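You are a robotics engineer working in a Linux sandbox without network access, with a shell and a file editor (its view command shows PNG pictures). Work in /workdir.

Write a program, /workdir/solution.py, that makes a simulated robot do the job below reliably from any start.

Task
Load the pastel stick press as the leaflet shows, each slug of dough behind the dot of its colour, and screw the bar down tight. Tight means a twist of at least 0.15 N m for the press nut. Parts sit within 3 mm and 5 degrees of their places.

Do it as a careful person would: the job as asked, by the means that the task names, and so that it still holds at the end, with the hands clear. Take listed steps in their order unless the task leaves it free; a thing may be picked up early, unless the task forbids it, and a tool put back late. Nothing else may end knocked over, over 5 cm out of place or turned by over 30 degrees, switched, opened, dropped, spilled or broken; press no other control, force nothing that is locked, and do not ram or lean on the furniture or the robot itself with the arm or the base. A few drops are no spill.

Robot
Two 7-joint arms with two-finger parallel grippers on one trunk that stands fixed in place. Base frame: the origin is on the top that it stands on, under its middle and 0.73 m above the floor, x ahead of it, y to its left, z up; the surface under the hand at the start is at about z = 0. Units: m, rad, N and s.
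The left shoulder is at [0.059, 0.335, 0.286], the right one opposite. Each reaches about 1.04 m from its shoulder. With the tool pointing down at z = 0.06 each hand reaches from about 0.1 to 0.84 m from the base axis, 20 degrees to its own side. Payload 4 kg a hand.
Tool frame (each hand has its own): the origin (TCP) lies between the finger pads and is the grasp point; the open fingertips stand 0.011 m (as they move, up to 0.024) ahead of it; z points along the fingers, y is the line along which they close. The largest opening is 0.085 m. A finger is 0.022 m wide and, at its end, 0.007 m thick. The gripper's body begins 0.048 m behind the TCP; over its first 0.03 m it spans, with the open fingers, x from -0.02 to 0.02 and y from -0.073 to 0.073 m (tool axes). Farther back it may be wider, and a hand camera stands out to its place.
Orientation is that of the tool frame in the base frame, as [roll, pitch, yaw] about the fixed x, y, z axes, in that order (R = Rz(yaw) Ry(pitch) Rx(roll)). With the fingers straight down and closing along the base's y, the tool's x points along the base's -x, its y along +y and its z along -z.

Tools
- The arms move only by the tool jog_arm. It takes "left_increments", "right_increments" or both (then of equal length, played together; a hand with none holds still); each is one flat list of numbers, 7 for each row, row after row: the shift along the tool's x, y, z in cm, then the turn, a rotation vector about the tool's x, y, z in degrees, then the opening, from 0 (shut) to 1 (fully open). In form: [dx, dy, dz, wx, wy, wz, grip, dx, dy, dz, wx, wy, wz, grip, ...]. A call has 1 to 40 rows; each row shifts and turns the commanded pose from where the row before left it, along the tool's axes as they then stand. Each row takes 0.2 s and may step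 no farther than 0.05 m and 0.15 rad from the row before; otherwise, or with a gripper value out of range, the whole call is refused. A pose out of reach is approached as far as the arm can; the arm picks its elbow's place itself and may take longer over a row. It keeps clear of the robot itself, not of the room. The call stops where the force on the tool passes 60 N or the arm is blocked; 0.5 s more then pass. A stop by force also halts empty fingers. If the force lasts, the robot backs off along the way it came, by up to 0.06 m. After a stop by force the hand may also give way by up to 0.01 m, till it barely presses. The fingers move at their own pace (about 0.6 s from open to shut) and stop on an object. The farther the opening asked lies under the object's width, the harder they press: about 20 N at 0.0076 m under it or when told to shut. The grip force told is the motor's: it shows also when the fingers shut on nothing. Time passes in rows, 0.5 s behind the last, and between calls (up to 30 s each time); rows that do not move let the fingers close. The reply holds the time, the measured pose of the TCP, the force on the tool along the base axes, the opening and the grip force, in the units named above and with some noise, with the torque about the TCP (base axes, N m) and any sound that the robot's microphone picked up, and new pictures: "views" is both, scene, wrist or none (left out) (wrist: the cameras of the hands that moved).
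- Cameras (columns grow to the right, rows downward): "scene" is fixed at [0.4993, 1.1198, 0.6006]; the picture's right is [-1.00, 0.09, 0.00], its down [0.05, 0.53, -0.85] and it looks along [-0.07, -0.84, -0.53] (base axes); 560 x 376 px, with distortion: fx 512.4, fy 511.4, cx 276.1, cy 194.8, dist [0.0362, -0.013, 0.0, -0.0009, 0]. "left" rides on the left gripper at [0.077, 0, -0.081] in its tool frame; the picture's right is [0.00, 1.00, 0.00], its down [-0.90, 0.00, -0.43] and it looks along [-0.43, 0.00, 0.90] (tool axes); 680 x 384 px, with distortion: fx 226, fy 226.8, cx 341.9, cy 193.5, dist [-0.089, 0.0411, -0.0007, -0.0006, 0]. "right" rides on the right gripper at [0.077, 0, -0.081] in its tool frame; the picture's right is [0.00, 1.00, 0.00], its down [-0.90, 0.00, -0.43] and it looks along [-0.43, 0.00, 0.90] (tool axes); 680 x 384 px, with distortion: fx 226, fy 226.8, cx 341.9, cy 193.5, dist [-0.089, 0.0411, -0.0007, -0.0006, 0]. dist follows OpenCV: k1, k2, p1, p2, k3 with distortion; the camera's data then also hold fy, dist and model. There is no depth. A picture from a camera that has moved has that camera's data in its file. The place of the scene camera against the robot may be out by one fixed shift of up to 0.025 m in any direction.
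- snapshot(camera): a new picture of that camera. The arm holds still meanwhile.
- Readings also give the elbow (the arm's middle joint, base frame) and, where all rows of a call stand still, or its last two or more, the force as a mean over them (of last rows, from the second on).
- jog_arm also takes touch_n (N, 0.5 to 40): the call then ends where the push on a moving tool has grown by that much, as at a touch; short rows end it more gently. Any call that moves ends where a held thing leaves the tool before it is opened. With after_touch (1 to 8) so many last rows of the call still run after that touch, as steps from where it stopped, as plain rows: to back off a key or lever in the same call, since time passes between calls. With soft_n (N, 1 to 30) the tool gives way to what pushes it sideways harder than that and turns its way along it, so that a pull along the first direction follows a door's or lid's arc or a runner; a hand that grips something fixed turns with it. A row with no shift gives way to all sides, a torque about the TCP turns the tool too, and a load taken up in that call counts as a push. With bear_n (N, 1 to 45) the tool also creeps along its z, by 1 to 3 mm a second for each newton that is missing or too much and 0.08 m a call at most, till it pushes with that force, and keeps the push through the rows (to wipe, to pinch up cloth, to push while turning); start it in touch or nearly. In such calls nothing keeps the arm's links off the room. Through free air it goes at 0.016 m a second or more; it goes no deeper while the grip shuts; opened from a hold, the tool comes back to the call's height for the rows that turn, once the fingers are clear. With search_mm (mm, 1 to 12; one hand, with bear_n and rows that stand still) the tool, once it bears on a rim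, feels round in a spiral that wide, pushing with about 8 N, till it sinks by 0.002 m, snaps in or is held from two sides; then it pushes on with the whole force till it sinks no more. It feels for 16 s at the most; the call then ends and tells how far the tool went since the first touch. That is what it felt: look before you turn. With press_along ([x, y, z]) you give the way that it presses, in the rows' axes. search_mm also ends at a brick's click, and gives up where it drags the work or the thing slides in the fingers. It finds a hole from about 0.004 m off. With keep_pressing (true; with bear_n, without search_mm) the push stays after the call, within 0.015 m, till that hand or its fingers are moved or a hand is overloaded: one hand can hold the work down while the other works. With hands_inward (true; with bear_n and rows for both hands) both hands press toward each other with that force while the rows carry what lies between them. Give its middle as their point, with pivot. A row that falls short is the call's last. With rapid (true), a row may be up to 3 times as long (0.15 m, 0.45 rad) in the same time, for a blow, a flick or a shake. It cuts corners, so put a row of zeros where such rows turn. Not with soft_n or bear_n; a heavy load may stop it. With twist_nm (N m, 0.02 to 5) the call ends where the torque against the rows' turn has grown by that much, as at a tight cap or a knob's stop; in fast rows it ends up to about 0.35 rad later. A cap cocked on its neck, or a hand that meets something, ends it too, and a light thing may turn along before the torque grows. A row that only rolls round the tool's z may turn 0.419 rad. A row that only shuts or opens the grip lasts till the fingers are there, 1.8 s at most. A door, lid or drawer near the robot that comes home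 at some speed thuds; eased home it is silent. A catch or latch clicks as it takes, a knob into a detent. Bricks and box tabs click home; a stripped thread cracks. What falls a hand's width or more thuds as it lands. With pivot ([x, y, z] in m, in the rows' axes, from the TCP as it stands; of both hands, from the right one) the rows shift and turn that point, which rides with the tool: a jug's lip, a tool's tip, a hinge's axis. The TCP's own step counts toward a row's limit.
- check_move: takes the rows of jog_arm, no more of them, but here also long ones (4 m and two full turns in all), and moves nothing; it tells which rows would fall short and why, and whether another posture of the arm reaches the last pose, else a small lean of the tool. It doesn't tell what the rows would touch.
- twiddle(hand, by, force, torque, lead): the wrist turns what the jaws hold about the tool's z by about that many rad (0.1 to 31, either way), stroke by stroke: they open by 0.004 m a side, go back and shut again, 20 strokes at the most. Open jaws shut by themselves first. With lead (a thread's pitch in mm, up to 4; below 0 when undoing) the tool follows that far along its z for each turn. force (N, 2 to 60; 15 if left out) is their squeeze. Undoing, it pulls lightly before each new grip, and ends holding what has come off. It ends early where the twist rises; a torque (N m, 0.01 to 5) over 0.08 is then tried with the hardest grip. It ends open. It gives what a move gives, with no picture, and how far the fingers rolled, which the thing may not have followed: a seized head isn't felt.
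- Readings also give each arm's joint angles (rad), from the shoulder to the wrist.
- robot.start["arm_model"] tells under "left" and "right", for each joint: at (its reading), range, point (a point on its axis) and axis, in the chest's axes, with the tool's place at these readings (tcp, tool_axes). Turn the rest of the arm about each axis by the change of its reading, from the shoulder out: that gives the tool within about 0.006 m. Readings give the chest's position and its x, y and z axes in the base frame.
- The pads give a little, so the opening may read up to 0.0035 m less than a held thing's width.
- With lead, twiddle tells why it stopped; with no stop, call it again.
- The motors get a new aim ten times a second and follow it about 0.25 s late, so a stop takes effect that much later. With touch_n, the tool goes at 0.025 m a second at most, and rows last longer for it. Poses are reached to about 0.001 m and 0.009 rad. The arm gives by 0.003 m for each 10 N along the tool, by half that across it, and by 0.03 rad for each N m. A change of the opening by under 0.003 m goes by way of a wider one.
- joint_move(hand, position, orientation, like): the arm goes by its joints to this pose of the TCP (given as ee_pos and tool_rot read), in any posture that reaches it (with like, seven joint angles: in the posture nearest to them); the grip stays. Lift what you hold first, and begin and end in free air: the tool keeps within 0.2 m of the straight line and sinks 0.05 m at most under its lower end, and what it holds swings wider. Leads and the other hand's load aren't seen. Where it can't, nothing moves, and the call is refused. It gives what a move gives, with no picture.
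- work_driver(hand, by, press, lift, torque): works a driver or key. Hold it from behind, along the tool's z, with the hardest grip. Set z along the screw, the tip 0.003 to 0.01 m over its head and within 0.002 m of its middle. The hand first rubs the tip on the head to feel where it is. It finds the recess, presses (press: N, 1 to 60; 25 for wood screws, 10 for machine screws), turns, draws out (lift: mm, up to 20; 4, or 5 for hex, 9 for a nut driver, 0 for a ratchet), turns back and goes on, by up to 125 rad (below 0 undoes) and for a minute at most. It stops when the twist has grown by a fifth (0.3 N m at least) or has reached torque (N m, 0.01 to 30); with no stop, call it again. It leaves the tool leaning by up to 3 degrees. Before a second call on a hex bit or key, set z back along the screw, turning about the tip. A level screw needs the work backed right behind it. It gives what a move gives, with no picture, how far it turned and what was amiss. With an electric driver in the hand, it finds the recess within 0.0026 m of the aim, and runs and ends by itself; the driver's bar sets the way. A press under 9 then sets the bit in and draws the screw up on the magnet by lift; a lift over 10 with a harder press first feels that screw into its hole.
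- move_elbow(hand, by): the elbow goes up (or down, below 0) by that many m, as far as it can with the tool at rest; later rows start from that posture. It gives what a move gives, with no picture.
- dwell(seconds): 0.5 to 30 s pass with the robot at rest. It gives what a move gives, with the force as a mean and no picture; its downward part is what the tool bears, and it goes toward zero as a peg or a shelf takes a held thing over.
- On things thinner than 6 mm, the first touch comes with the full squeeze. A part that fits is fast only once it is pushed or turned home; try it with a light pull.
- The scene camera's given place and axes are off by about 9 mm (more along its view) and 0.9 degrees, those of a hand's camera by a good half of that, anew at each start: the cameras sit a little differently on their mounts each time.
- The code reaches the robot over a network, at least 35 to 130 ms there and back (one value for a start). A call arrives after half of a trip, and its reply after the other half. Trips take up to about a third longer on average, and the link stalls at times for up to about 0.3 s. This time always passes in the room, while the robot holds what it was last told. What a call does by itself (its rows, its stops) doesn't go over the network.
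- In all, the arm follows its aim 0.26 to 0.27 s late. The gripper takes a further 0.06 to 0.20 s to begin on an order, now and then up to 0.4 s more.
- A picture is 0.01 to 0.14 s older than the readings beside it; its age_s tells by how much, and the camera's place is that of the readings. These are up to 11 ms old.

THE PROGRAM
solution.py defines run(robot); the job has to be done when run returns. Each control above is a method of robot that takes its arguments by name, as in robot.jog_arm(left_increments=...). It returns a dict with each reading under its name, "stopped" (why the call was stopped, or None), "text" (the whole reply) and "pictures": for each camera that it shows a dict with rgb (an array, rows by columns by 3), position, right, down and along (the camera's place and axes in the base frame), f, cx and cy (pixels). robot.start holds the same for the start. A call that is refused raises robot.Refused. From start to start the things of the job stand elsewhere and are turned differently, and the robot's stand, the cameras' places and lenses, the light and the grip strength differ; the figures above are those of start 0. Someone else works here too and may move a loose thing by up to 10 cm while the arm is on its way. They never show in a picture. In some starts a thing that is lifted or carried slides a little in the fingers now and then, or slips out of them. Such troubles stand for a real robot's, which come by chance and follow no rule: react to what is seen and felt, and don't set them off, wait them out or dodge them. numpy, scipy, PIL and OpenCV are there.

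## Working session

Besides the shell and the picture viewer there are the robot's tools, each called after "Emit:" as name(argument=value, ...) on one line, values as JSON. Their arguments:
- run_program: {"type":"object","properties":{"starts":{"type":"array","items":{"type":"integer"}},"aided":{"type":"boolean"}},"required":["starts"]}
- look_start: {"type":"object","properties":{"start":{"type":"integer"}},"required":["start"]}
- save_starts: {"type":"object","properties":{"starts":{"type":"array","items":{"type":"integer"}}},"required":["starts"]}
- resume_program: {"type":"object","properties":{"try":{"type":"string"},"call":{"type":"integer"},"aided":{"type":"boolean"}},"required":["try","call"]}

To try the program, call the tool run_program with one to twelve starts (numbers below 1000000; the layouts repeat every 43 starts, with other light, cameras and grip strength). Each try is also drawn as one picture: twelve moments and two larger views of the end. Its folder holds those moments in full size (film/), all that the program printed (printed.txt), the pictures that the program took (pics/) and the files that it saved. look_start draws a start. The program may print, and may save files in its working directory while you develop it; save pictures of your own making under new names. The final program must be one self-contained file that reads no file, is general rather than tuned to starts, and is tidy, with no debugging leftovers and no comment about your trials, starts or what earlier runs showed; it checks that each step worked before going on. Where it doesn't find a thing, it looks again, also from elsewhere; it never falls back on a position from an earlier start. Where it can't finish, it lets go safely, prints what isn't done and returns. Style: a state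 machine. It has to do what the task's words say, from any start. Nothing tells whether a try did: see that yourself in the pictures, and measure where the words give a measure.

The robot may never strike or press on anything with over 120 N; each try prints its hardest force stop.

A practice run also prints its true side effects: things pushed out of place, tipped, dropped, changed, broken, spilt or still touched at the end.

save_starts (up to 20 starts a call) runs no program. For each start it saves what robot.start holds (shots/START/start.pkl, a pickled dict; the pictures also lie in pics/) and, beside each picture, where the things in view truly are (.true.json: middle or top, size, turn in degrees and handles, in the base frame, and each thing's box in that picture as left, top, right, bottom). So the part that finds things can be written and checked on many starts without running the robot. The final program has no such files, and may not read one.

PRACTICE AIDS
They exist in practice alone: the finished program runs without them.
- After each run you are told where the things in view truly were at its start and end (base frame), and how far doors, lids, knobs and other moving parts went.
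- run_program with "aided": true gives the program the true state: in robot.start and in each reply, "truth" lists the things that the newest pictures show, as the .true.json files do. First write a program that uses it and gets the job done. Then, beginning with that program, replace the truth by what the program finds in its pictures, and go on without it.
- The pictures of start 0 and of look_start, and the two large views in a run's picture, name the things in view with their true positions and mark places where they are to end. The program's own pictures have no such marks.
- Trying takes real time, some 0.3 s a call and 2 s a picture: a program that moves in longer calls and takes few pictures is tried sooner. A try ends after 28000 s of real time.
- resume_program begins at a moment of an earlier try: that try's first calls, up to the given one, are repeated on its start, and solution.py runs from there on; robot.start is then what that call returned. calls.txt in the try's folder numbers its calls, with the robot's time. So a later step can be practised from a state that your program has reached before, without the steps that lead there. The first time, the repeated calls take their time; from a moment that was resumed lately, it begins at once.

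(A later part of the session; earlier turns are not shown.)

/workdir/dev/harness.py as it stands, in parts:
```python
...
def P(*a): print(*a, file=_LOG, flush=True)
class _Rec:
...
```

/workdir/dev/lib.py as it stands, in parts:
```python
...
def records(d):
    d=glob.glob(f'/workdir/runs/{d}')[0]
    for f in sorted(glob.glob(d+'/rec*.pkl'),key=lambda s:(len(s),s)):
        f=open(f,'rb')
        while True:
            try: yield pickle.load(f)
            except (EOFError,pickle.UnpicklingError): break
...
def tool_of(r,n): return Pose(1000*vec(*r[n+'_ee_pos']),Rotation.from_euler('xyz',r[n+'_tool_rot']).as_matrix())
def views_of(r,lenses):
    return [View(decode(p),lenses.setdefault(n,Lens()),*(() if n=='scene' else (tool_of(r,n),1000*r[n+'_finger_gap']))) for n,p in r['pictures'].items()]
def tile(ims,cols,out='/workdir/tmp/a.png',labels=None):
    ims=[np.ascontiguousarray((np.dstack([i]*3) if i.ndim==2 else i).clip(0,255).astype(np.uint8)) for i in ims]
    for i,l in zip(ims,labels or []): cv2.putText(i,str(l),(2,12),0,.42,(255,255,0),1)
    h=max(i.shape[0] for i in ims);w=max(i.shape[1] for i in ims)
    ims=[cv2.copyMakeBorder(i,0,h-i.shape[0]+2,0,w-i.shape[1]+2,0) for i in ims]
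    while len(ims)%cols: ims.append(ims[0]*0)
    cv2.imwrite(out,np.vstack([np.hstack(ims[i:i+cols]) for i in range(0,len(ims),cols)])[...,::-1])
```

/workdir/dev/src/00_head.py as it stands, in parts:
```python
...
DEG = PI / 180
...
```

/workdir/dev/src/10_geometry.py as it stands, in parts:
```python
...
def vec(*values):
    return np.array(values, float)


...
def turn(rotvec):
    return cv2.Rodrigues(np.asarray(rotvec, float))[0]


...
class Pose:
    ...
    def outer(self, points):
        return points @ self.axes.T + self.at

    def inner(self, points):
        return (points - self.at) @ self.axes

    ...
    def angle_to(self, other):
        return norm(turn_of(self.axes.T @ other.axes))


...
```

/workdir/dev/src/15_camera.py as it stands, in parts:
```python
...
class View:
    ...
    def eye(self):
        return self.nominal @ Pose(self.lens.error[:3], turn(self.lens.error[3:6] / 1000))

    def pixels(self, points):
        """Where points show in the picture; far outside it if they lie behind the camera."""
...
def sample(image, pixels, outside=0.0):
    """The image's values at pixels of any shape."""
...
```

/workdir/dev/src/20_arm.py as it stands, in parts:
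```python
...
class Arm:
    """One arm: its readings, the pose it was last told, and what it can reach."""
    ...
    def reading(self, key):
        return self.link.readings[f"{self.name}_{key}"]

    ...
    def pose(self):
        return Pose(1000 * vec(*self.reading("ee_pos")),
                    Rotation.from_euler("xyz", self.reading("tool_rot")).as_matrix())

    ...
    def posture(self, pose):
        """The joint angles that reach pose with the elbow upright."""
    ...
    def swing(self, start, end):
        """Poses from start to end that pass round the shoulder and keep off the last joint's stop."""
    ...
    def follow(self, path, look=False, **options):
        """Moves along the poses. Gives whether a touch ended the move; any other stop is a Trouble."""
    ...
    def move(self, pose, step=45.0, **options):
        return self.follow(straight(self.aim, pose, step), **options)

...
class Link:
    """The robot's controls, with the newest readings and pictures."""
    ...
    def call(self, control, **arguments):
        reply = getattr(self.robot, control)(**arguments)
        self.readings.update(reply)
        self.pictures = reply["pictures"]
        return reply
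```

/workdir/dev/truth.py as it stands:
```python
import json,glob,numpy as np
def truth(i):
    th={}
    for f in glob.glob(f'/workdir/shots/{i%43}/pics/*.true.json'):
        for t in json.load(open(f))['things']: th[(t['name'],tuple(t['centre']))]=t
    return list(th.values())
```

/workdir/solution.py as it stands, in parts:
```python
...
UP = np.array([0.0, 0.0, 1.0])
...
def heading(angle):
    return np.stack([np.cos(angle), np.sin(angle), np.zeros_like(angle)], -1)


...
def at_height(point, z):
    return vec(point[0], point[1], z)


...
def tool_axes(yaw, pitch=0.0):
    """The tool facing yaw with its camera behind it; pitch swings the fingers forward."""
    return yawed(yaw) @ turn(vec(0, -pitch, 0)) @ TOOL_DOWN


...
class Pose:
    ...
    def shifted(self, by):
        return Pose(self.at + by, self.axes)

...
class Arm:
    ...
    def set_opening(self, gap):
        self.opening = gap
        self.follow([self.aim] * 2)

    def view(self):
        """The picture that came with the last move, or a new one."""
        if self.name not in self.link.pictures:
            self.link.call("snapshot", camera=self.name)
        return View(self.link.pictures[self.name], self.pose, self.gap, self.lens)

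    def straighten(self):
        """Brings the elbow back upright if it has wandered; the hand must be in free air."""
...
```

```bash
cd /workdir; cat > tmp/integ.py <<'E'
import sys;sys.path.insert(0,'dev')
from lib import *
n=sys.argv[2];cmd=None;prev=None
for i,(name,kw,r) in enumerate(records(sys.argv[1])):
    if isinstance(r,str): continue
    m=tool_of(r,n)
    if cmd is None: cmd=prev=m;c0=0;continue
    if name=='joint_move' and kw['hand']==n: cmd=Pose(1000*vec(*kw['position']),Rotation.from_euler('xyz',kw['orientation']).as_matrix())
    rows=np.reshape(kw.get(n+'_increments',[]),(-1,7));alt=prev
    for w in rows: st=Pose(w[:3]*10,turn(w[3:6]*DEG));cmd=cmd@st;alt=alt@st
    if int(sys.argv[3])<=i<int(sys.argv[4]): print(i,name[:3],len(rows),round(r['clock']-c0,1),'cmd',(m.at-cmd.at).round(1),round(m.angle_to(cmd)/DEG,1),'frommeas',(m.at-alt.at).round(1),'z',m.at[2].round(1),(r['stopped'] or '')[:20])
    if r['stopped']: cmd=m
    prev=m;c0=r['clock']
E
python3 tmp/integ.py 013_start11 left 3 60
```

```text
3 jog 0 2.2 cmd [-0.8  0.7 -0.8] 0.0 frommeas [ 0.  -0.1 -0.1] z 329.2 
4 jog 7 2.0 cmd [-0.2  2.1  1.9] 0.1 frommeas [0.6 1.4 2.7] z 322.2 
5 jog 9 2.6 cmd [-2.   0.4  0.8] 0.1 frommeas [-1.8 -1.7 -1. ] z 320.5 
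6 jog 6 1.8 cmd [-0.2  0.7 -2.2] 0.3 frommeas [ 1.8  0.3 -3.1] z 317.4 
7 jog 8 2.4 cmd [ 0.1  0.6 -0.7] 0.3 frommeas [-0.6 -0.5  2.1] z 319.7 
8 jog 8 2.3 cmd [-3.4  1.  -1.6] 0.3 frommeas [-3.2 -0.8 -0.8] z 319.0 
9 jog 6 1.8 cmd [-1.4 -0.1  0.9] 0.2 frommeas [ 1.9 -1.2  3.3] z 321.8 
10 jog 11 3.2 cmd [ 0.6 -0.3  0.9] 0.1 frommeas [ 2.8 -0.5 -0.7] z 321.1 
11 jog 9 2.6 cmd [ 1.  -0.9 -3.8] 0.3 frommeas [ 1.1 -0.5 -4.6] z 316.3 
12 jog 9 2.6 cmd [-4.7  2.   0.4] 0.1 frommeas [-4.9  3.8  3.4] z 321.1 
13 jog 10 2.8 cmd [-1.6 -0.9  2.8] 0.3 frommeas [ 3.2 -2.9  2.3] z 323.5 
14 jog 7 2.1 cmd [-0.3 -0.9 -1.7] 0.2 frommeas [ 1.4 -0.6 -5.5] z 317.8 
15 jog 9 2.4 cmd [-4.  -2.5 -1.2] 0.3 frommeas [-4.5 -0.9  1. ] z 319.1 
16 joi 0 2.9 cmd [0.4 0.  0.4] 0.1 frommeas [2.7 1.7 1.1] z 320.2 
17 jog 6 2.0 cmd [-0.2  0.6 -1.3] 0.2 frommeas [-0.2  0.6 -1.7] z 288.3 
18 jog 4 1.4 cmd [3.1 0.6 1.8] 0.2 frommeas [ 3.1 -0.1  3.1] z 176.8 
19 jog 13 3.2 cmd [ 0.6  0.2 -0.8] 0.1 frommeas [-2.4 -0.4 -2.7] z 173.7 
20 jog 13 3.2 cmd [-0.2 -1.   0. ] 0.3 frommeas [-0.7 -1.2  0.9] z 174.9 
21 jog 13 3.2 cmd [ 0.7 -0.3  0.6] 0.2 frommeas [0.9 0.7 0.7] z 175.5 
22 joi 0 3.1 cmd [-0.3 -0.1 -0.3] 0.4 frommeas [-0.5  0.1 -0.7] z 174.8 
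23 jog 16 3.8 cmd [ 0.4 -0.7 -1.4] 0.1 frommeas [0.2 0.2 0.8] z 215.8 
24 jog 3 1.4 cmd [ 1.8  3.4 -0.3] 0.2 frommeas [1.6 4.1 1.1] z 98.7 
25 jog 2 1.0 cmd [1.9 0.7 0.2] 0.2 frommeas [ 0.1 -2.6  0.5] z 52.5 
26 jog 2 1.4 cmd [ 1.5  0.4 -0.2] 0.2 frommeas [-0.4 -0.3 -0.4] z 52.1 
27 jog 4 1.5 cmd [ 2.7 -2.6 -0.2] 0.1 frommeas [ 0.9 -2.8  0. ] z 215.0 
28 jog 9 2.4 cmd [ 0.8 -4.9 -3.7] 0.3 frommeas [-1.8 -2.4 -3.3] z 211.7 
29 jog 8 2.2 cmd [ 1.  -2.2  4. ] 0.2 frommeas [0.9 1.3 7.5] z 222.5 
30 jog 4 1.4 cmd [ 0.7 -2.7  2.2] 0.2 frommeas [ 0.2 -0.7 -1.8] z 65.2 
31 jog 5 1.2 cmd [ 0.5 -1.4 11. ] 0.3 frommeas [-0.2  1.2  8.9] z 59.5 stopped in row 3 (le
32 jog 2 1.2 cmd [ 0.   0.  -0.1] 0.5 frommeas [ 0.   0.  -0.1] z 59.4 
33 jog 4 1.4 cmd [ 0.3 -0.2  1.9] 0.5 frommeas [ 0.3 -0.2  2. ] z 216.9 
34 jog 6 2.6 cmd [-0.5 -0.4 -0.5] 0.2 frommeas [-1.5  1.8 -1.9] z 214.2 
35 jog 3 1.9 cmd [-1.7  0.1  1.7] 0.4 frommeas [-1.4  0.7  2.2] z 96.6 
36 jog 2 1.0 cmd [-0.6 -1.2  0.3] 0.3 frommeas [ 1.1 -1.5 -1.4] z 49.8 
37 jog 2 1.5 cmd [-0.4 -0.9  1.6] 0.4 frommeas [0.2 0.3 1.3] z 51.1 
38 jog 4 1.4 cmd [-0.7 -1.1  2. ] 0.3 frommeas [-0.2  0.9  0.4] z 216.3 
39 jog 4 1.4 cmd [ 0.9 -2.7 -0.3] 0.4 frommeas [ 1.4 -1.4 -2. ] z 213.9 
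40 jog 3 1.2 cmd [-3.7 -2.3 -0.5] 0.2 frommeas [-4.3  0.1 -0.6] z 213.7 
41 jog 4 1.4 cmd [-0.1 -2.  -3. ] 0.3 frommeas [ 3.5  0.6 -2.5] z 61.5 
42 jog 5 1.6 cmd [-0.2  0.1  0.5] 0.3 frommeas [-0.1  2.1  3.5] z 50.9 
43 jog 2 1.2 cmd [-0.4  0.  -0.6] 0.3 frommeas [-0.2 -0.1 -1.1] z 49.8 
44 jog 4 1.3 cmd [-2.  -2.9 -0.7] 0.4 frommeas [-1.7 -2.6 -0.1] z 214.6 
45 jog 4 1.4 cmd [-1.7  1.6  0.6] 0.6 frommeas [0.5 3.8 0.8] z 215.8 
46 jog 3 1.2 cmd [-3.3 -0.7  0.5] 0.3 frommeas [-1.2 -2.1 -0.1] z 97.5 
47 jog 2 1.0 cmd [-3.6  2.1 -1.7] 0.3 frommeas [-0.4  2.6 -2.2] z 50.2 
48 jog 2 1.4 cmd [-3.2  2.1 -1.4] 0.4 frommeas [0.4 0.  0.3] z 50.5 
49 jog 4 1.4 cmd [-3.  -1.2  0.6] 0.4 frommeas [ 0.3 -2.6  2. ] z 216.2 
50 jog 7 2.0 cmd [ 0.7 -0.7 -1.6] 0.4 frommeas [ 2.9  1.9 -2.1] z 214.1 
51 jog 6 2.0 cmd [-1.3 -1.6  0.4] 0.5 frommeas [-1.2 -2.3  2. ] z 216.0 
52 jog 4 1.5 cmd [-0.1 -1.2  0.4] 0.5 frommeas [1.4 0.2 0.1] z 67.8 
53 jog 6 1.8 cmd [ 0.6 -0.9  6.1] 0.5 frommeas [0.6 0.3 5.7] z 58.3 stopped in row 6 (le
54 jog 2 1.2 cmd [-0.9  0.1 -0.1] 0.0 frommeas [-0.9  0.1 -0.1] z 58.2 
55 jog 4 2.1 cmd [-0.8  2.7 -3. ] 0.0 frommeas [ 0.1  2.6 -2.9] z 212.0 
56 jog 13 3.5 cmd [-0.3  0.2 -0.9] 0.4 frommeas [ 0.5 -2.6  2.1] z 214.8 
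57 joi 0 2.9 cmd [ 0.1  0.  -1.2] 0.3 frommeas [-0.7  0.6 -1.1] z 213.7 
58 jog 3 1.2 cmd [2.3 2.  3.7] 0.2 frommeas [2.6 2.3 5. ] z 110.0 
59 jog 2 1.8 cmd [0.6 1.3 1.8] 0.2 frommeas [-1.8 -0.7 -1.9] z 58.1 
```

```bash
cd /workdir; python3 tmp/integ.py 013_start13 left 22 50; python3 tmp/integ.py 013_start3 right 20 45; python3 tmp/integ.py 013_start2 right 20 40
```

```text
22 jog 13 3.2 cmd [-0.3 -0.2  0.1] 0.3 frommeas [-0.6 -0.1  0.1] z 175.1 
23 jog 15 3.7 cmd [-0.4  0.6 -1. ] 0.4 frommeas [ 0.5  0.9 -1.9] z 214.0 
24 jog 3 1.3 cmd [ 2.1 -1.3  0.6] 0.4 frommeas [ 2.8 -1.7  1.6] z 105.9 
25 jog 2 1.0 cmd [-0.4 -0.  -0.5] 0.2 frommeas [-2.3  1.3 -1.2] z 59.5 
26 jog 2 1.5 cmd [ 0.4 -0.6 -0.5] 0.2 frommeas [ 0.8 -0.6  0. ] z 59.5 
27 jog 4 1.4 cmd [-1.2  2.3  0.1] 0.3 frommeas [-1.7  3.3  0.6] z 215.3 
28 jog 6 1.9 cmd [-0.7  1.6 -0.6] 0.2 frommeas [-0.3 -0.7 -0.2] z 214.8 
29 jog 5 2.4 cmd [-0.2  0.5 -1. ] 0.2 frommeas [ 1.3 -1.1 -0.3] z 214.3 
30 jog 4 2.2 cmd [-1.2  0.3 -0.2] 0.2 frommeas [-0.7 -0.5  0.8] z 75.3 
31 jog 6 1.9 cmd [-0.9 -0.1 -0.7] 0.3 frommeas [ 0.3 -0.4 -0.5] z 59.7 
32 jog 2 1.2 cmd [-0.7  0.1  0.7] 0.3 frommeas [0.2 0.2 1.4] z 61.1 
33 jog 4 1.4 cmd [-0.4 -0.3  2.4] 0.3 frommeas [-0.1 -0.1  1.7] z 217.6 
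34 jog 4 1.7 cmd [ 0.6 -0.2  0.4] 0.4 frommeas [ 1.2  0.5 -1.5] z 215.4 
35 jog 3 1.4 cmd [ 0.2 -1.7  1.1] 0.2 frommeas [ 0.2 -1.4  0.7] z 98.0 
36 jog 2 1.0 cmd [0.  1.  0.2] 0.2 frommeas [-0.1  2.7 -0.9] z 51.8 
37 jog 2 1.5 cmd [0.  0.7 0.4] 0.2 frommeas [ 0.  -0.3  0.2] z 52.0 
38 jog 4 1.4 cmd [-0.1  1.2  1.2] 0.2 frommeas [-0.5  0.3  0.9] z 215.9 
39 jog 7 2.2 cmd [ 1.5 -2.9  1.1] 0.2 frommeas [ 2.2 -4.5 -0.7] z 215.1 
40 jog 6 2.1 cmd [-0.5  0.5  0.3] 0.1 frommeas [-1.7  3.2 -1.3] z 214.5 
41 jog 4 1.6 cmd [-2.4 -0.9  0.9] 0.1 frommeas [-1.9 -1.6  0.6] z 67.2 
42 jog 6 1.8 cmd [-1.6  0.4  0.7] 0.2 frommeas [ 0.8  1.3 -0.2] z 52.0 
43 jog 2 1.5 cmd [-1.6  0.4  0.6] 0.2 frommeas [ 0.   0.  -0.1] z 51.9 
44 jog 4 2.2 cmd [-2.7 -1.3  1.4] 0.1 frommeas [-0.6 -1.6  0.8] z 215.7 
45 jog 9 2.4 cmd [ 0.3 -0.3  0. ] 0.3 frommeas [ 3.   1.1 -1.5] z 214.2 
46 jog 3 1.2 cmd [ 1.6 -0.8 -1.9] 0.3 frommeas [ 1.  -0.3 -1.9] z 94.5 
47 jog 1 1.6 cmd [-0.1  1.6 -0.1] 0.3 frommeas [-1.8  2.5  1.8] z 51.9 
48 jog 2 1.5 cmd [0.  1.6 0.2] 0.3 frommeas [0.1 0.  0.3] z 52.2 
49 jog 4 1.4 cmd [0.4 3.  1.6] 0.4 frommeas [0.7 0.9 1.4] z 216.6 
20 jog 11 2.8 cmd [0.7 1.  0.3] 0.2 frommeas [ 2.1  0.5 -1.2] z 173.8 
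21 jog 13 3.2 cmd [ 1.5 -0.  -0.2] 0.1 frommeas [ 0.8 -1.  -0.4] z 173.7 
22 jog 13 3.2 cmd [0.6 0.5 0.1] 0.3 frommeas [-1.   0.4  0.2] z 174.2 
23 joi 0 2.7 cmd [0.  0.3 0.6] 0.4 frommeas [-0.6  0.3  1.2] z 175.4 
24 jog 7 2.0 cmd [ 1.3 -1.8  0.6] 0.2 frommeas [ 0.7 -1.5 -0.1] z 214.9 
25 jog 3 1.2 cmd [-0.9  1.8 -0.9] 0.2 frommeas [-1.8  3.6 -1.5] z 93.4 
26 jog 1 0.9 cmd [-1.3 -0.4  0.2] 0.2 frommeas [-0.3 -2.1  1.2] z 50.0 
27 jog 2 1.4 cmd [-1.3 -0.5  0.3] 0.2 frommeas [ 0.  -0.1  0.1] z 50.1 
28 jog 4 1.6 cmd [-4.3  0.3 -0.2] 0.3 frommeas [-3.5  0.4 -0.6] z 214.5 
29 jog 5 1.6 cmd [-1.  -1.9 -2.3] 0.2 frommeas [ 3.3 -2.1 -2.8] z 212.2 
30 jog 4 1.4 cmd [ 0.4 -1.5 -1.2] 0.2 frommeas [1.7 0.2 1.4] z 214.3 
31 jog 4 1.4 cmd [ 1.7 -2.3  0.2] 0.3 frommeas [ 1.4 -0.4  1.4] z 65.9 
32 jog 6 1.8 cmd [ 0.5 -0.6 -0.6] 0.4 frommeas [-1.3  1.8 -0.8] z 49.9 
33 jog 2 1.1 cmd [-0.2 -0.7 -1.3] 0.4 frommeas [-0.7 -0.1 -0.7] z 49.2 
34 jog 4 1.4 cmd [ 0.5 -0.8  1.3] 0.1 frommeas [ 1.3 -0.6  2.6] z 217.0 
35 jog 16 3.8 cmd [-0.7 -0.8  1.6] 0.3 frommeas [-1.3 -0.3  0.3] z 216.9 
36 joi 0 2.8 cmd [-0.2  0.2  0.1] 0.3 frommeas [ 0.2  0.2 -1.3] z 215.6 
37 jog 3 1.2 cmd [-0.9 -0.3 -4. ] 0.3 frommeas [-0.4 -1.  -4.1] z 90.9 
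38 jog 1 0.8 cmd [-1.3 -1.  -1.7] 0.3 frommeas [-0.3 -0.7  2.3] z 49.2 
39 jog 2 1.4 cmd [-1.8 -0.9 -1.8] 0.2 frommeas [-0.5  0.1 -0.1] z 49.1 
40 jog 4 1.4 cmd [-1.1 -2.8 -1.1] 0.3 frommeas [ 0.5 -2.2  0.7] z 215.2 
41 jog 5 1.7 cmd [-2.4 -2.4  2.3] 0.2 frommeas [-1.   0.4  2.8] z 218.6 
42 jog 4 1.5 cmd [-1.5 -1.2 -0.4] 0.2 frommeas [ 0.7  1.2 -2.6] z 215.0 
43 jog 4 1.3 cmd [-2.1 -3.3  0. ] 0.3 frommeas [-0.8 -2.3  0.4] z 65.4 
44 jog 6 1.8 cmd [-1.4  0.3  0. ] 0.3 frommeas [ 0.7  3.6 -0. ] z 50.3 
20 jog 11 2.8 cmd [ 0.5 -0.3 -0.2] 0.1 frommeas [ 1.3 -0.8  1.1] z 175.0 
21 jog 13 3.3 cmd [-0.2 -0.1 -0.4] 0.1 frommeas [-0.7  0.1 -0.2] z 174.8 
22 jog 13 3.2 cmd [ 0.7 -0.3 -1.4] 0.1 frommeas [ 0.8 -0.2 -1. ] z 173.8 
23 joi 0 2.3 cmd [ 0.4 -0.2  0.3] 0.3 frommeas [-0.2  0.   1.2] z 175.0 
24 jog 29 6.4 cmd [ 0.2 -0.6  1.5] 0.4 frommeas [-0.2  0.2  0.7] z 215.7 
25 joi 0 3.4 cmd [ 0.1 -0.2  0.2] 0.2 frommeas [ 0.3 -0.4 -0.3] z 215.4 
26 jog 3 1.2 cmd [-0.7  0.1  0.2] 0.3 frommeas [-0.7  0.6  0. ] z 95.0 
27 jog 2 1.1 cmd [-0.1 -0.2  0.5] 0.3 frommeas [ 0.8 -0.1  0.3] z 50.3 
28 jog 2 1.4 cmd [ 0.2 -0.3  0.6] 0.3 frommeas [ 0.3 -0.1  0.1] z 50.4 
29 jog 4 2.1 cmd [1.2 1.  0.1] 0.2 frommeas [ 0.9  0.5 -0.5] z 214.7 
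30 jog 6 1.9 cmd [ 0.3  0.8 -0.8] 0.2 frommeas [-0.9  0.3 -0.6] z 214.1 
31 jog 5 1.8 cmd [ 0.2  0.3 -1.1] 0.2 frommeas [-0.1 -1.  -0.4] z 213.8 
32 jog 4 1.5 cmd [ 0.1  0.3 -0.1] 0.3 frommeas [-0.1  0.4  1. ] z 65.1 
33 jog 6 2.1 cmd [0.6 0.4 0.2] 0.3 frommeas [0.6 0.1 0.3] z 50.4 stopped in row 6 (ri
34 jog 2 1.2 cmd [ 0.   0.  -0.1] 0.0 frommeas [ 0.   0.  -0.1] z 50.3 
35 jog 4 1.4 cmd [-1.  -0.6  0.7] 0.3 frommeas [-1.  -0.6  0.8] z 215.7 
36 jog 30 6.6 cmd [-1.  -0.3  0.1] 0.2 frommeas [ 0.2  0.1 -0.8] z 214.9 
37 joi 0 3.0 cmd [ 0.2 -1.  -0.6] 0.2 frommeas [ 0.5 -0.9 -0.5] z 214.4 
38 jog 3 1.2 cmd [-0.7  0.   0.3] 0.2 frommeas [-0.9  0.7  0.9] z 95.9 
39 jog 2 1.1 cmd [ 0.2  1.1 -0.3] 0.3 frommeas [ 0.8  1.  -0.7] z 50.0 
```

```bash
cd /workdir; cp tmp/exp.py tmp/exp_carry.py; sed -i '/self.aim = self.aim.toward(self.pose, 0.25/d' dev/src/20_arm.py; cat > tmp/exp.py <<'E'
def run(robot):
    rec=_Rec(robot);L=Link(rec);arms=[Arm(L,n) for n in('left','right')]
    T0=robot.start['truth'];B=1000*vec(*[t for t in T0 if 'base' in t['name']][0]['centre'])
    a,b=arms if B[1]>0 else arms[::-1];s=np.sign(B[1]);np.set_printoptions(suppress=True,linewidth=250)
    for x in arms: x.move(Pose(at_height(x.aim.at,max(330,x.aim.at[2])),x.aim.axes))
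    def polar(x,az,r,z,psi,pitch=0): return Pose(at_height(x.shoulder+heading(az)*r,z),tool_axes(az+psi*DEG,pitch*DEG))
    b.follow(b.swing(b.aim,polar(b,s*45*DEG,250,400,-40 if s>0 else -320)))
    def jm(p):
        c=rec.clock;t=_time.time();L.call("joint_move", hand=a.name, position=list(p.at / 1000), like=list(a.posture(p)),orientation=list(Rotation.from_matrix(p.axes).as_euler("xyz")));a.aim=p
        P('jm',round(rec.clock-c,1),round(_time.time()-t,1),e(),a.posture(p).round(2),a.reading('joint angles'))
    e=lambda:(a.pose.at-a.aim.at).round(1)
    jm(polar(a,s*.3,550,330,-180));jm(polar(a,s*.5,300,330,-300));jm(polar(a,s*.2,450,330,-60));H=polar(a,s*.3,450,330,-180);jm(H)
    def kick(): a.follow([H.shifted(vec(80,0,40)),H])
    for step,n in((0,4),(.02,2),(.02,8),(.2,2),(.2,6),(1,2),(1,6),(2,6),(4,6),(8,6),(16,6)):
        for rep in range(2):
            kick();out=[e()]
            for k in range(5):
                a.follow([a.aim.shifted(UP*step*(i+1)*(-1)**k) for i in range(n)]);out.append(e())
            P(step,n,*out)
    for rep in range(3):
        kick();out=[e()]
        for k in range(5): a.follow([a.aim.shifted(UP*2*(i+1)*(-1)**k) for i in range(6)],touch_n=5);out.append(e())
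        P('touch',*out)
    for rep in range(3):
        kick();out=[e()]
        for k in range(4): a.follow([a.aim.shifted(H.at-a.pose.at)]);out.append((a.pose.at-H.at).round(1))
        P('servo',*out)
    kick();out=[e()];L.call('dwell',seconds=3);P('dwell',out,e())
E
cat dev/src/{00,10,15,20}*.py dev/harness.py tmp/exp.py > solution.py
```

```text
(no output)
```

Emit:
run_program(starts=[11,3], aided=true)

```text
start 11: the program ran to its end; ended at 308 s after 174 calls; force stops 0; side effects: none; picture: runs/014_start11/film.png
truly, at the start (base frame, m): press base middle [0.298, 0.453, 0.067], turned -50.0 degrees; mould tube middle [0.63, 0.344, 0.03], turned 51.0 degrees; pastel dough slug middle [0.603, 0.606, 0.024], turned -129.0 degrees; rammer middle [0.384, 0.532, 0.022], turned -98.0 degrees; mould tube middle [0.793, 0.462, 0.03], turned 115.0 degrees; pastel dough slug middle [0.519, 0.574, 0.024], turned -129.0 degrees; rammer middle [0.25, 0.3, 0.022], turned -52.0 degrees; mould tube middle [0.406, 0.717, 0.03], turned -141.0 degrees; pastel dough slug middle [0.551, 0.615, 0.024], turned -129.0 degrees; rammer middle [0.491, 0.193, 0.022], turned -146.0 degrees; mould tube middle [0.754, 0.487, 0.03], turned -104.0 degrees; pastel dough slug middle [0.584, 0.655, 0.024], turned -129.0 degrees; rammer middle [0.215, 0.324, 0.022], turned -21.0 degrees; mould tube middle [0.478, 0.629, 0.03], turned 44.0 degrees; pastel dough slug middle [0.571, 0.566, 0.024], turned -129.0 degrees; rammer middle [0.158, 0.456, 0.022], turned -91.0 degrees
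truly, at the end (base frame, m): press base middle [0.298, 0.453, 0.067], turned -50.0 degrees; mould tube middle [0.63, 0.344, 0.03], turned 51.0 degrees; pastel dough slug middle [0.603, 0.606, 0.024], turned -129.0 degrees; rammer middle [0.384, 0.532, 0.022], turned -98.0 degrees; mould tube middle [0.793, 0.462, 0.03], turned 115.0 degrees; pastel dough slug middle [0.519, 0.574, 0.024], turned -129.0 degrees; rammer middle [0.25, 0.3, 0.022], turned -52.0 degrees; mould tube middle [0.406, 0.717, 0.03], turned -141.0 degrees; pastel dough slug middle [0.551, 0.615, 0.024], turned -129.0 degrees; rammer middle [0.491, 0.193, 0.022], turned -146.0 degrees; mould tube middle [0.754, 0.487, 0.03], turned -104.0 degrees; pastel dough slug middle [0.584, 0.655, 0.024], turned -129.0 degrees; rammer middle [0.215, 0.324, 0.022], turned -21.0 degrees; mould tube middle [0.478, 0.629, 0.03], turned 44.0 degrees; pastel dough slug middle [0.571, 0.566, 0.024], turned -129.0 degrees; rammer middle [0.158, 0.456, 0.022], turned -91.0 degrees

start 3: the program ran to its end; ended at 303 s after 174 calls; force stops 0; side effects: none; picture: runs/014_start3/film.png
truly, at the start (base frame, m): press base middle [0.564, -0.452, 0.067], turned 141.0 degrees; mould tube middle [0.835, -0.455, 0.03], turned -15.0 degrees; pastel dough slug middle [0.721, -0.665, 0.024], turned 140.0 degrees; rammer middle [0.662, -0.336, 0.022], turned 154.0 degrees; mould tube middle [0.768, -0.391, 0.03], turned 72.0 degrees; pastel dough slug middle [0.691, -0.579, 0.024], turned 140.0 degrees; rammer middle [0.55, -0.303, 0.022], turned -17.0 degrees; mould tube middle [0.753, -0.446, 0.03], turned 88.0 degrees; pastel dough slug middle [0.731, -0.613, 0.024], turned 140.0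 degrees; rammer middle [0.318, -0.188, 0.022], turned -20.0 degrees; mould tube middle [0.502, -0.847, 0.03], turned 60.0 degrees; pastel dough slug middle [0.77, -0.647, 0.024], turned 140.0 degrees; rammer middle [0.672, -0.24, 0.022], turned -51.0 degrees; mould tube middle [0.576, -0.733, 0.03], turned 174.0 degrees; pastel dough slug middle [0.681, -0.631, 0.024], turned 140.0 degrees; rammer middle [0.163, -0.386, 0.022], turned -133.0 degrees
truly, at the end (base frame, m): press base middle [0.564, -0.452, 0.067], turned 141.0 degrees; mould tube middle [0.835, -0.455, 0.03], turned -15.0 degrees; pastel dough slug middle [0.721, -0.665, 0.024], turned 140.0 degrees; rammer middle [0.662, -0.336, 0.022], turned 154.0 degrees; mould tube middle [0.768, -0.391, 0.03], turned 72.0 degrees; pastel dough slug middle [0.691, -0.579, 0.024], turned 140.0 degrees; rammer middle [0.55, -0.303, 0.022], turned -17.0 degrees; mould tube middle [0.753, -0.446, 0.03], turned 88.0 degrees; pastel dough slug middle [0.731, -0.613, 0.024], turned 140.0 degrees; rammer middle [0.318, -0.188, 0.022], turned -20.0 degrees; mould tube middle [0.502, -0.847, 0.03], turned 60.0 degrees; pastel dough slug middle [0.77, -0.647, 0.024], turned 140.0 degrees; rammer middle [0.672, -0.24, 0.022], turned -51.0 degrees; mould tube middle [0.576, -0.733, 0.03], turned 174.0 degrees; pastel dough slug middle [0.681, -0.631, 0.024], turned 140.0 degrees; rammer middle [0.163, -0.386, 0.022], turned -133.0 degrees
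```

```bash
cd /workdir; cat runs/014_start11/log.txt; head -14 runs/014_start3/log.txt | tail -10;  tail -7 runs/014_start3/log.txt
```

```text
jm 7.8 3.2 [-0.3 -0.2 -0.3] [-0.3   0.59  0.    0.96 -0.    1.59  0.  ] [-0.305, 0.593, -0.014, 0.963, 0.012, 1.585, -0.009]
jm 6.8 3.0 [0.  0.4 0.3] [-0.5  -0.02  0.    1.8  -0.    1.36  2.09] [-0.565, -0.016, -0.058, 1.801, -0.002, 1.354, 2.101]
jm 12.8 5.0 [-0.   0.2 -0.2] [-0.2   0.34  0.    1.37 -0.    1.43 -2.09] [-0.166, 0.335, 0.056, 1.375, -0.017, 1.431, -2.072]
jm 6.8 3.0 [0.1 0.5 0.3] [-0.3   0.34  0.    1.37 -0.    1.43  0.  ] [-0.311, 0.337, -0.009, 1.372, 0.0, 1.435, 0.002]
0 4 [ 1.3 -3.5  0.3] [-0.1 -3.3  0.1] [-0.  -3.3  0.1] [-0.1 -3.3  0.1] [-0.  -3.3  0.1] [-0.1 -3.3  0.1]
0 4 [-2.   0.7  3.8] [-2.   0.7  3.7] [-2.   0.7  3.8] [-2.   0.7  3.8] [-2.   0.7  3.8] [-2.   0.7  3.8]
0.02 2 [ 0.8 -1.4  1.4] [ 1.2 -1.5  1.2] [ 1.2 -1.5  1.3] [ 1.1 -1.5  1.3] [ 1.2 -1.5  1.3] [ 1.1 -1.5  1.3]
0.02 2 [1.2 3.5 0.1] [ 1.6  3.4 -0.3] [ 1.6  3.4 -0.2] [ 1.6  3.4 -0.2] [ 1.6  3.4 -0.2] [ 1.6  3.4 -0.2]
0.02 8 [ 1.7 -1.5  0. ] [ 0.7 -1.3 -0.3] [ 0.8 -1.3 -0.1] [ 0.8 -1.3 -0.3] [ 0.8 -1.3 -0.1] [ 0.8 -1.3 -0.3]
0.02 8 [ 4.5 -2.6 -0.7] [ 3.3 -2.4 -0.9] [ 3.4 -2.4 -0.6] [ 3.4 -2.4 -0.8] [ 3.4 -2.4 -0.6] [ 3.4 -2.4 -0.8]
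0.2 2 [-0.   0.7 -0.9] [ 0.1  0.7 -0.2] [-0.1 -0.3 -0.8] [-0.2 -0.3 -0.7] [-0.  -0.3 -0.7] [-1.   0.8 -1. ]
0.2 2 [-1.9 -1.4  0.3] [-1.5 -1.5 -0.3] [-0.4 -0.7 -1. ] [-0.5 -0.8 -0.3] [-0.5 -0.8  0. ] [ 1.2 -0.7  0.1]
0.2 6 [ 2.3 -2.1 -1.8] [ 1.1  0.1 -1.6] [-0.1 -0.8 -1.6] [ 0.4 -1.  -0.6] [-0.2 -0.1 -0.8] [-0.1 -0.2  0.4]
0.2 6 [ 1.6 -0.9  0.9] [ 0.1  0.1 -0.2] [-0.1 -0.9 -0.5] [-0.2 -0.7  0.7] [ 0.5 -0.7  0.5] [-0.3  0.   0.4]
1 2 [ 1.  -1.6 -0.8] [ 1.3 -0.6 -0.5] [ 0.9 -0.4  0.3] [-0.6 -0.3  0. ] [-0.5 -0.3 -0.8] [-0.2 -0.4  1.3]
1 2 [-0.   1.5 -3.7] [-0.   1.4 -2.2] [ 0.1  0.1 -0.4] [ 0.1  0.4 -0.7] [-0.3  0.1 -1. ] [ 0.2  1.3 -1. ]
1 6 [5.  3.  2.8] [ 0.6  0.2 -0.3] [-0.3  0.2 -0.3] [-0.9  0.4  0.2] [-0.3  0.5 -0.3] [ 0.1 -0.3 -0.4]
1 6 [-2.6  0.9 -0.6] [-0.9  0.7  0.4] [-0.2  0.6 -0.4] [-0.1  0.4 -0.5] [ 0.6 -0.5 -0.5] [-0.6 -0.7 -0.7]
2 6 [ 1.8 -5.6 -2.7] [-0.  -1.1 -0.4] [-0.  0.  1.] [-0.  -0.3 -0.9] [-0.6 -0.2 -0.8] [-0.5  0.2 -0.3]
2 6 [ 0.7  0.  -3.1] [-0.  -0.1 -0.4] [0.2 0.  0. ] [-0.4  0.5 -0.2] [ 0.3 -0.6 -1. ] [-0.9 -0.1 -0.7]
4 6 [-3.2 -4.3 -1.4] [-0.7  0.5  0.7] [-1.3  0.  -1. ] [-1.   0.1 -0.3] [-0.2  1.1 -0.7] [-0.   0.2  0.3]
4 6 [-0.1 -2.3  1.1] [-0.8 -0.1 -1.3] [-0.3  1.5 -0.5] [0.2 0.6 0.5] [-0.  -0.3 -1.3] [-0.  -0.7 -0.8]
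8 6 [-4.8 -1.7 -6.1] [-2.4  0.2  0.5] [ 0.7 -1.2 -0.7] [ 0.3  0.9 -0.8] [-1.6 -0.5 -1.6] [-1.4 -0.2 -0.6]
8 6 [ 1.2 -0.7  0.2] [ 0.3  0.2 -0.2] [-1.1  0.1 -0.9] [-0.3  0.4  0. ] [-0.5 -0.4 -2.4] [-0.5 -0.2 -0.8]
16 6 [-0.7  1.5  0.3] [0.3 0.4 0.3] [0.4 1.  0.3] [-0.2 -0.9  0.9] [-0.8 -0.3 -2.3] [0.3 0.7 2. ]
16 6 [-1.2 -2.1 -0.4] [-0.  -2.2 -0.7] [ 0.2 -0.4 -0.3] [ 1.1  0.5 -0.3] [ 1.2  0.6 -0.3] [ 0.1  1.  -0.3]
touch [ 1.8 -1.8  0. ] [ 1.1  0.7 -0.1] [-0.8  0.8  0. ] [-0.  -0.5 -0.5] [0.3 0.6 0.4] [-0.2 -0.7 -1.2]
touch [ 1.8 -0.2  0.5] [ 0.5  1.3 -0.9] [ 0.1 -1.  -0.2] [ 0.5  0.2 -1.3] [ 0.5  0.5 -0.7] [-0.7  0.2 -0.4]
touch [-4.  -1.2  1.8] [-0.3 -0.3  0.2] [-0.3  0.5 -0.2] [ 0.3 -0.9  0. ] [-0.8 -1.1  0.2] [-0.1  0.   0.6]
servo [-1.4 -0.8 -3.2] [ 0.1 -0.1  1.2] [-0.   0.  -0.1] [0.1 0.  0. ] [0.1 0.  0.1]
servo [-4.5  1.8  0.9] [ 1.5 -1.3  0. ] [ 1.2 -0.4 -1.1] [0.3 0.9 0.3] [ 0.2 -0.2 -1.2]
servo [3.4 2.  0. ] [-0.7  0.3 -0.1] [ 0.1 -2.  -0.1] [-0.  -0.5 -0.6] [-0.7  0.6  0.5]
dwell [array([ 1.2,  3.1, -1.4])] [ 1.7  3.2 -1.3]
0 4 [2.6 1.2 0.6] [ 1.2 -0.1  0.8] [ 1.4 -0.   0.8] [ 1.4 -0.   0.8] [ 1.4 -0.   0.8] [ 1.4 -0.   0.8]
0 4 [-1.6  1.3 -0.3] [-2.3  1.4 -0.5] [-2.3  1.4 -0.5] [-2.3  1.4 -0.5] [-2.3  1.4 -0.5] [-2.3  1.4 -0.5]
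0.02 2 [-2.2 -3.5  0.5] [-2.1 -3.4  0.5] [-2.1 -3.4  0.6] [-2.1 -3.3  0.6] [-2.1 -3.3  0.6] [-2.1 -3.3  0.6]
0.02 2 [-3.1 -1.2 -0.1] [-3.2 -1.2 -0.4] [-3.2 -1.2 -0.4] [-3.2 -1.2 -0.4] [-3.2 -1.2 -0.4] [-3.2 -1.2 -0.4]
0.02 8 [ 0.7 -2.7  0.3] [ 0.7 -2.5  0.4] [ 0.7 -2.6  0.6] [ 0.7 -2.6  0.4] [ 0.7 -2.6  0.6] [ 0.7 -2.5  0.4]
0.02 8 [-0.6 -0.9  1.9] [-0.2 -0.8  1.4] [-0.2 -0.8  1.6] [-0.2 -0.8  1.4] [-0.2 -0.8  1.6] [-0.2 -0.8  1.4]
0.2 2 [-0.5  1.5  0.5] [-0.3  0.2 -0.4] [-0.2  0.3 -1. ] [-0.2  0.4 -0.3] [-0.3  0.6 -0.9] [-0.3  0.4 -0.4]
0.2 2 [-1.3 -0.4  1.1] [-0.2 -0.5  0.4] [-0.3 -0.4 -0.3] [-0.2 -0.4 -0.8] [-0.2 -0.4 -0.3] [-0.2 -0.4 -0.7]
0.2 6 [ 0.2 -0.7 -3.1] [-0.   0.5 -1.5] [ 0.1 -0.5 -0.7] [-0.  -0.6 -0.5] [ 0.2 -0.4 -0.5] [ 0.2  0.5 -0.9]
0.2 6 [-0.5 -1.2 -3.5] [-0.3  0.1 -1.1] [-0.  -0.2 -0.6] [-0.3  0.1 -0.4] [ 0.6  0.2 -0.5] [ 0.4 -0.  -0.7]
touch [-2.5 -1.4 -4.4] [ 0.5 -0.7 -1.4] [-1.3  0.6 -1. ] [-0.6 -1.5 -0.5] [-0.1 -0.3  0.8] [ 0.6  0.2 -0.2]
touch [-1.  -2.7 -1.4] [ 0.2 -0.8 -0.9] [ 0.4 -0.8 -1. ] [ 0.2  0.6 -0.6] [-0.9 -0.5 -0.8] [-0.1  0.5 -0.8]
touch [-2.8 -0.4 -0.9] [-0.4 -0.8 -0.4] [-0.4 -0.6  0.1] [ 0.6  0.3 -0.9] [-0.3 -0.3 -0.5] [0.8 1.1 0.1]
servo [2.4 1.2 0.5] [-1.7 -0.5 -0.5] [-0.4 -0.7  0.1] [-0.1  0.5 -0.4] [-0.2 -0.7 -0.2]
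servo [-0.4  3.   1. ] [ 0.9 -1.5 -0.7] [ 1.  -1.3 -0.5] [-0.2  0.1  0.4] [-0.2 -0.2 -0.7]
servo [-0.  -1.   0.8] [-0.8  0.5 -0.8] [0.2 0.2 0.2] [0.2 0.2 0.2] [0.2 0.2 0.3]
dwell [array([-1.5,  0.2, -1.3])] [-1.5 -0.  -1.4]
```

```bash
cd /workdir
ls runs/007_start0/pics/*.png runs/006_start0/pics/*.png | xargs -n1 basename | xargs; ls runs/013_start13/film
```

```text
000_left.png 000_right.png 000_scene.png 000_left.png 000_right.png 000_scene.png 017_left.png 035_left.png 061_left.png
00_0s.png
01_20s.png
02_34s.png
03_53s.png
04_71s.png
05_82s.png
06_100s.png
07_112s.png
08_132s.png
09_158s.png
10_176s.png
11_207s.png
```

```bash
cd /workdir; cat > tmp/exp.py <<'E'
def run(robot):
    rec=_Rec(robot);L=Link(rec);a,b=[Arm(L,n) for n in('left','right')]
    def go(x,p): x.follow(x.swing(x.aim,p)+[p]*3);x.straighten()
    A=at_height(b.shoulder+heading(55*DEG)*830,330)
    go(a,Pose(A,tool_axes(-35*DEG)))
    go(b,Pose(at_height(b.shoulder+heading(55*DEG)*600,450),tool_axes(30*DEG,0)))
    go(b,Pose(at_height(b.shoulder+heading(55*DEG)*610,330),tool_axes(235*DEG,-90*DEG)))
    for yaw,gaps in((-35,(85,)),(-125,(85,40,20)),(-215,(20,)),(-305,(20,))):
        go(a,Pose(A,tool_axes(yaw*DEG)))
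        for g in gaps: a.set_opening(g);b.view()
    for g in (0,15,22,28,36,45,55,70,85): a.set_opening(g);a.view()
E
cat dev/src/{00,10,15,20}*.py dev/harness.py tmp/exp.py > solution.py
```

```text
(no output)
```

Emit:
run_program(starts=[0], aided=true)

```text
start 0: the program crashed; ended at 4 s after 2 calls; force stops 0; side effects: none; picture: runs/015_start0/film.png
truly, at the start (base frame, m): press base middle [0.422, 0.372, 0.067], turned -136.0 degrees; mould tube middle [0.685, 0.513, 0.034], turned -135.0 degrees; pastel dough slug middle [0.619, 0.556, 0.024], turned -136.0 degrees; rammer middle [0.338, 0.074, 0.022], turned -54.0 degrees; mould tube middle [0.404, 0.488, 0.03], turned 78.0 degrees; pastel dough slug middle [0.531, 0.535, 0.024], turned -136.0 degrees; rammer middle [0.275, 0.24, 0.022], turned 114.0 degrees; mould tube middle [0.409, 0.621, 0.03], turned -60.0 degrees; pastel dough slug middle [0.568, 0.571, 0.024], turned -136.0 degrees; rammer middle [0.219, 0.26, 0.022], turned -26.0 degrees; mould tube middle [0.697, 0.375, 0.03], turned -26.0 degrees; pastel dough slug middle [0.606, 0.607, 0.024], turned -136.0 degrees; rammer middle [0.232, 0.086, 0.022], turned 25.0 degrees; mould tube middle [0.767, 0.438, 0.03], turned 122.0 degrees; pastel dough slug middle [0.582, 0.52, 0.024], turned -136.0 degrees; rammer middle [0.343, 0.446, 0.022], turned -26.0 degrees
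truly, at the end (base frame, m): press base middle [0.422, 0.372, 0.067], turned -136.0 degrees; mould tube middle [0.685, 0.513, 0.034], turned -135.0 degrees; pastel dough slug middle [0.619, 0.556, 0.024], turned -136.0 degrees; rammer middle [0.338, 0.074, 0.022], turned -54.0 degrees; mould tube middle [0.404, 0.488, 0.03], turned 78.0 degrees; pastel dough slug middle [0.531, 0.535, 0.024], turned -136.0 degrees; rammer middle [0.275, 0.24, 0.022], turned 114.0 degrees; mould tube middle [0.409, 0.621, 0.03], turned -60.0 degrees; pastel dough slug middle [0.568, 0.571, 0.024], turned -136.0 degrees; rammer middle [0.219, 0.26, 0.022], turned -26.0 degrees; mould tube middle [0.697, 0.375, 0.03], turned -26.0 degrees; pastel dough slug middle [0.606, 0.607, 0.024], turned -136.0 degrees; rammer middle [0.232, 0.086, 0.022], turned 25.0 degrees; mould tube middle [0.767, 0.438, 0.03], turned 122.0 degrees; pastel dough slug middle [0.582, 0.52, 0.024], turned -136.0 degrees; rammer middle [0.343, 0.446, 0.022], turned -26.0 degrees
Traceback (most recent call last):
  File "solution.py", line 388, in run
    go(b,Pose(at_height(b.shoulder+heading(55*DEG)*600,450),tool_axes(30*DEG,0)))
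    ~~^^^^^^^^^^^^^^^^^^^^^^^^^^^^^^^^^^^^^^^^^^^^^^^^^^^^^^^^^^^^^^^^^^^^^^^^^^^
  File "solution.py", line 385, in go
    def go(x,p): x.follow(x.swing(x.aim,p)+[p]*3);x.straighten()
                 ~~~~~~~~^^^^^^^^^^^^^^^^^^^^^^^^
  File "solution.py", line 311, in follow
    raise Trouble(f"the {self.name} arm stopped: {reply['stopped'] or short[0]}")
<run_path>.Trouble: the right arm stopped: row 5 (row 5: joint 6 at its end (1 is at the shoulder); short by 0.037 m and 0.105 rad)
```

```bash
cd /workdir; cat runs/015_start0/log.txt; cat > tmp/hand.py <<'E'
import sys;sys.path.insert(0,'dev')
from lib import *
ims=[];lab=[]
for name,kw,r in records('015_start0'):
    if name!='snapshot' or kw['camera']!='right': continue
    v=views_of(r,{})[0];T=tool_of(r,'left');e=T.inner(v.eye.at);k=int(abs(e[0])>abs(e[1]))
    A,Z=np.meshgrid(np.arange(-130,130,.5),np.arange(-330,40,.5));G=np.zeros(A.shape+(3,));G[...,k]=A;G[...,2]=Z
    im=(255*(sample(v.rgb,v.pixels(T.outer(G)))/255)**.5).astype(np.uint8)
    for a in range(-120,130,20): im[::3,(a+130)*2]=(255,255,0) if a%100==0 else (255,0,0)
    for z in range(-320,40,20): im[(z+330)*2,::3]=(255,255,0) if z%100==0 else (255,0,0)
    ims.append(im);lab.append(f"{'xy'[k]} eye {e.round()} gap {r['left_finger_gap']}")
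tile(ims,3,labels=lab)
E
python3 tmp/hand.py
```

```text
  [2 jog_arm] ['right hand out of reach, approached as far as the arm can: row 5 (row 5: joint 6 at its end (1 is at the shoulder); short by 0.037 m and 0.105 rad)']Traceback (most recent call last):
  File "/workdir/tmp/hand.py", line 12, in <module>
    tile(ims,3,labels=lab)
    ~~~~^^^^^^^^^^^^^^^^^^
  File "/workdir/dev/lib.py", line 21, in tile
    h=max(i.shape[0] for i in ims);w=max(i.shape[1] for i in ims)
ValueError: max() iterable argument is empty
```

View /workdir/tmp/a.png

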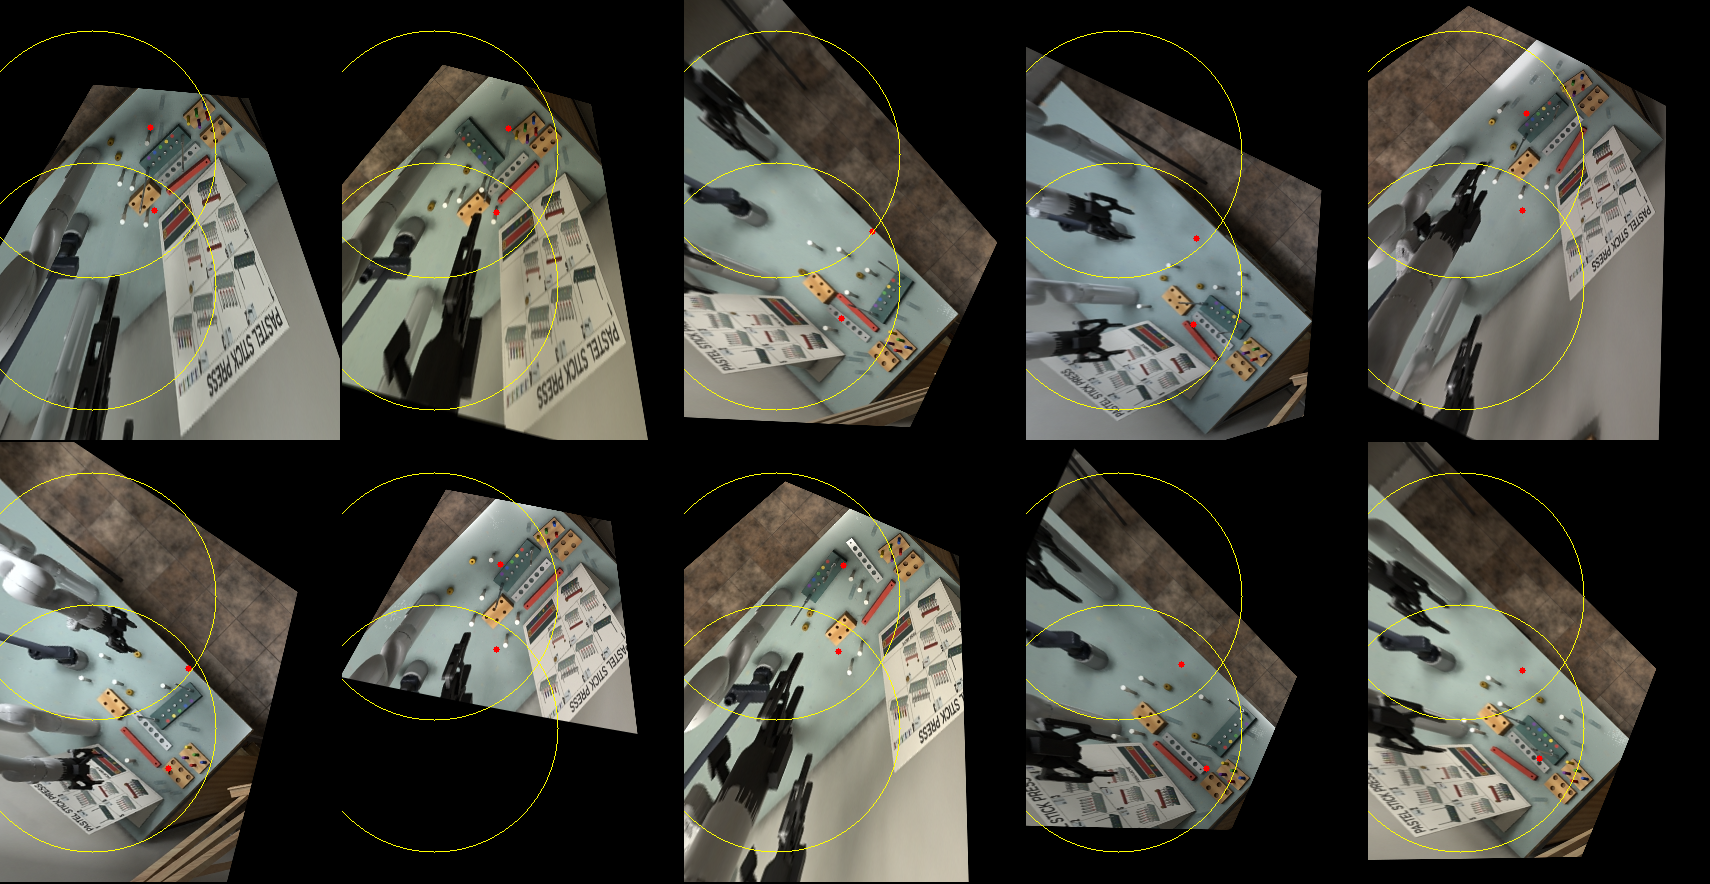

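```bash
cd /workdir; sed -i 's/heading(55\*DEG)\*600,450),tool_axes(30\*DEG,0)/heading(55*DEG)*450,350),tool_axes(235*DEG,0)/' tmp/exp.py; cat dev/src/{00,10,15,20}*.py dev/harness.py tmp/exp.py > solution.py; rm tmp/a.png
```

```text
(no output)
```

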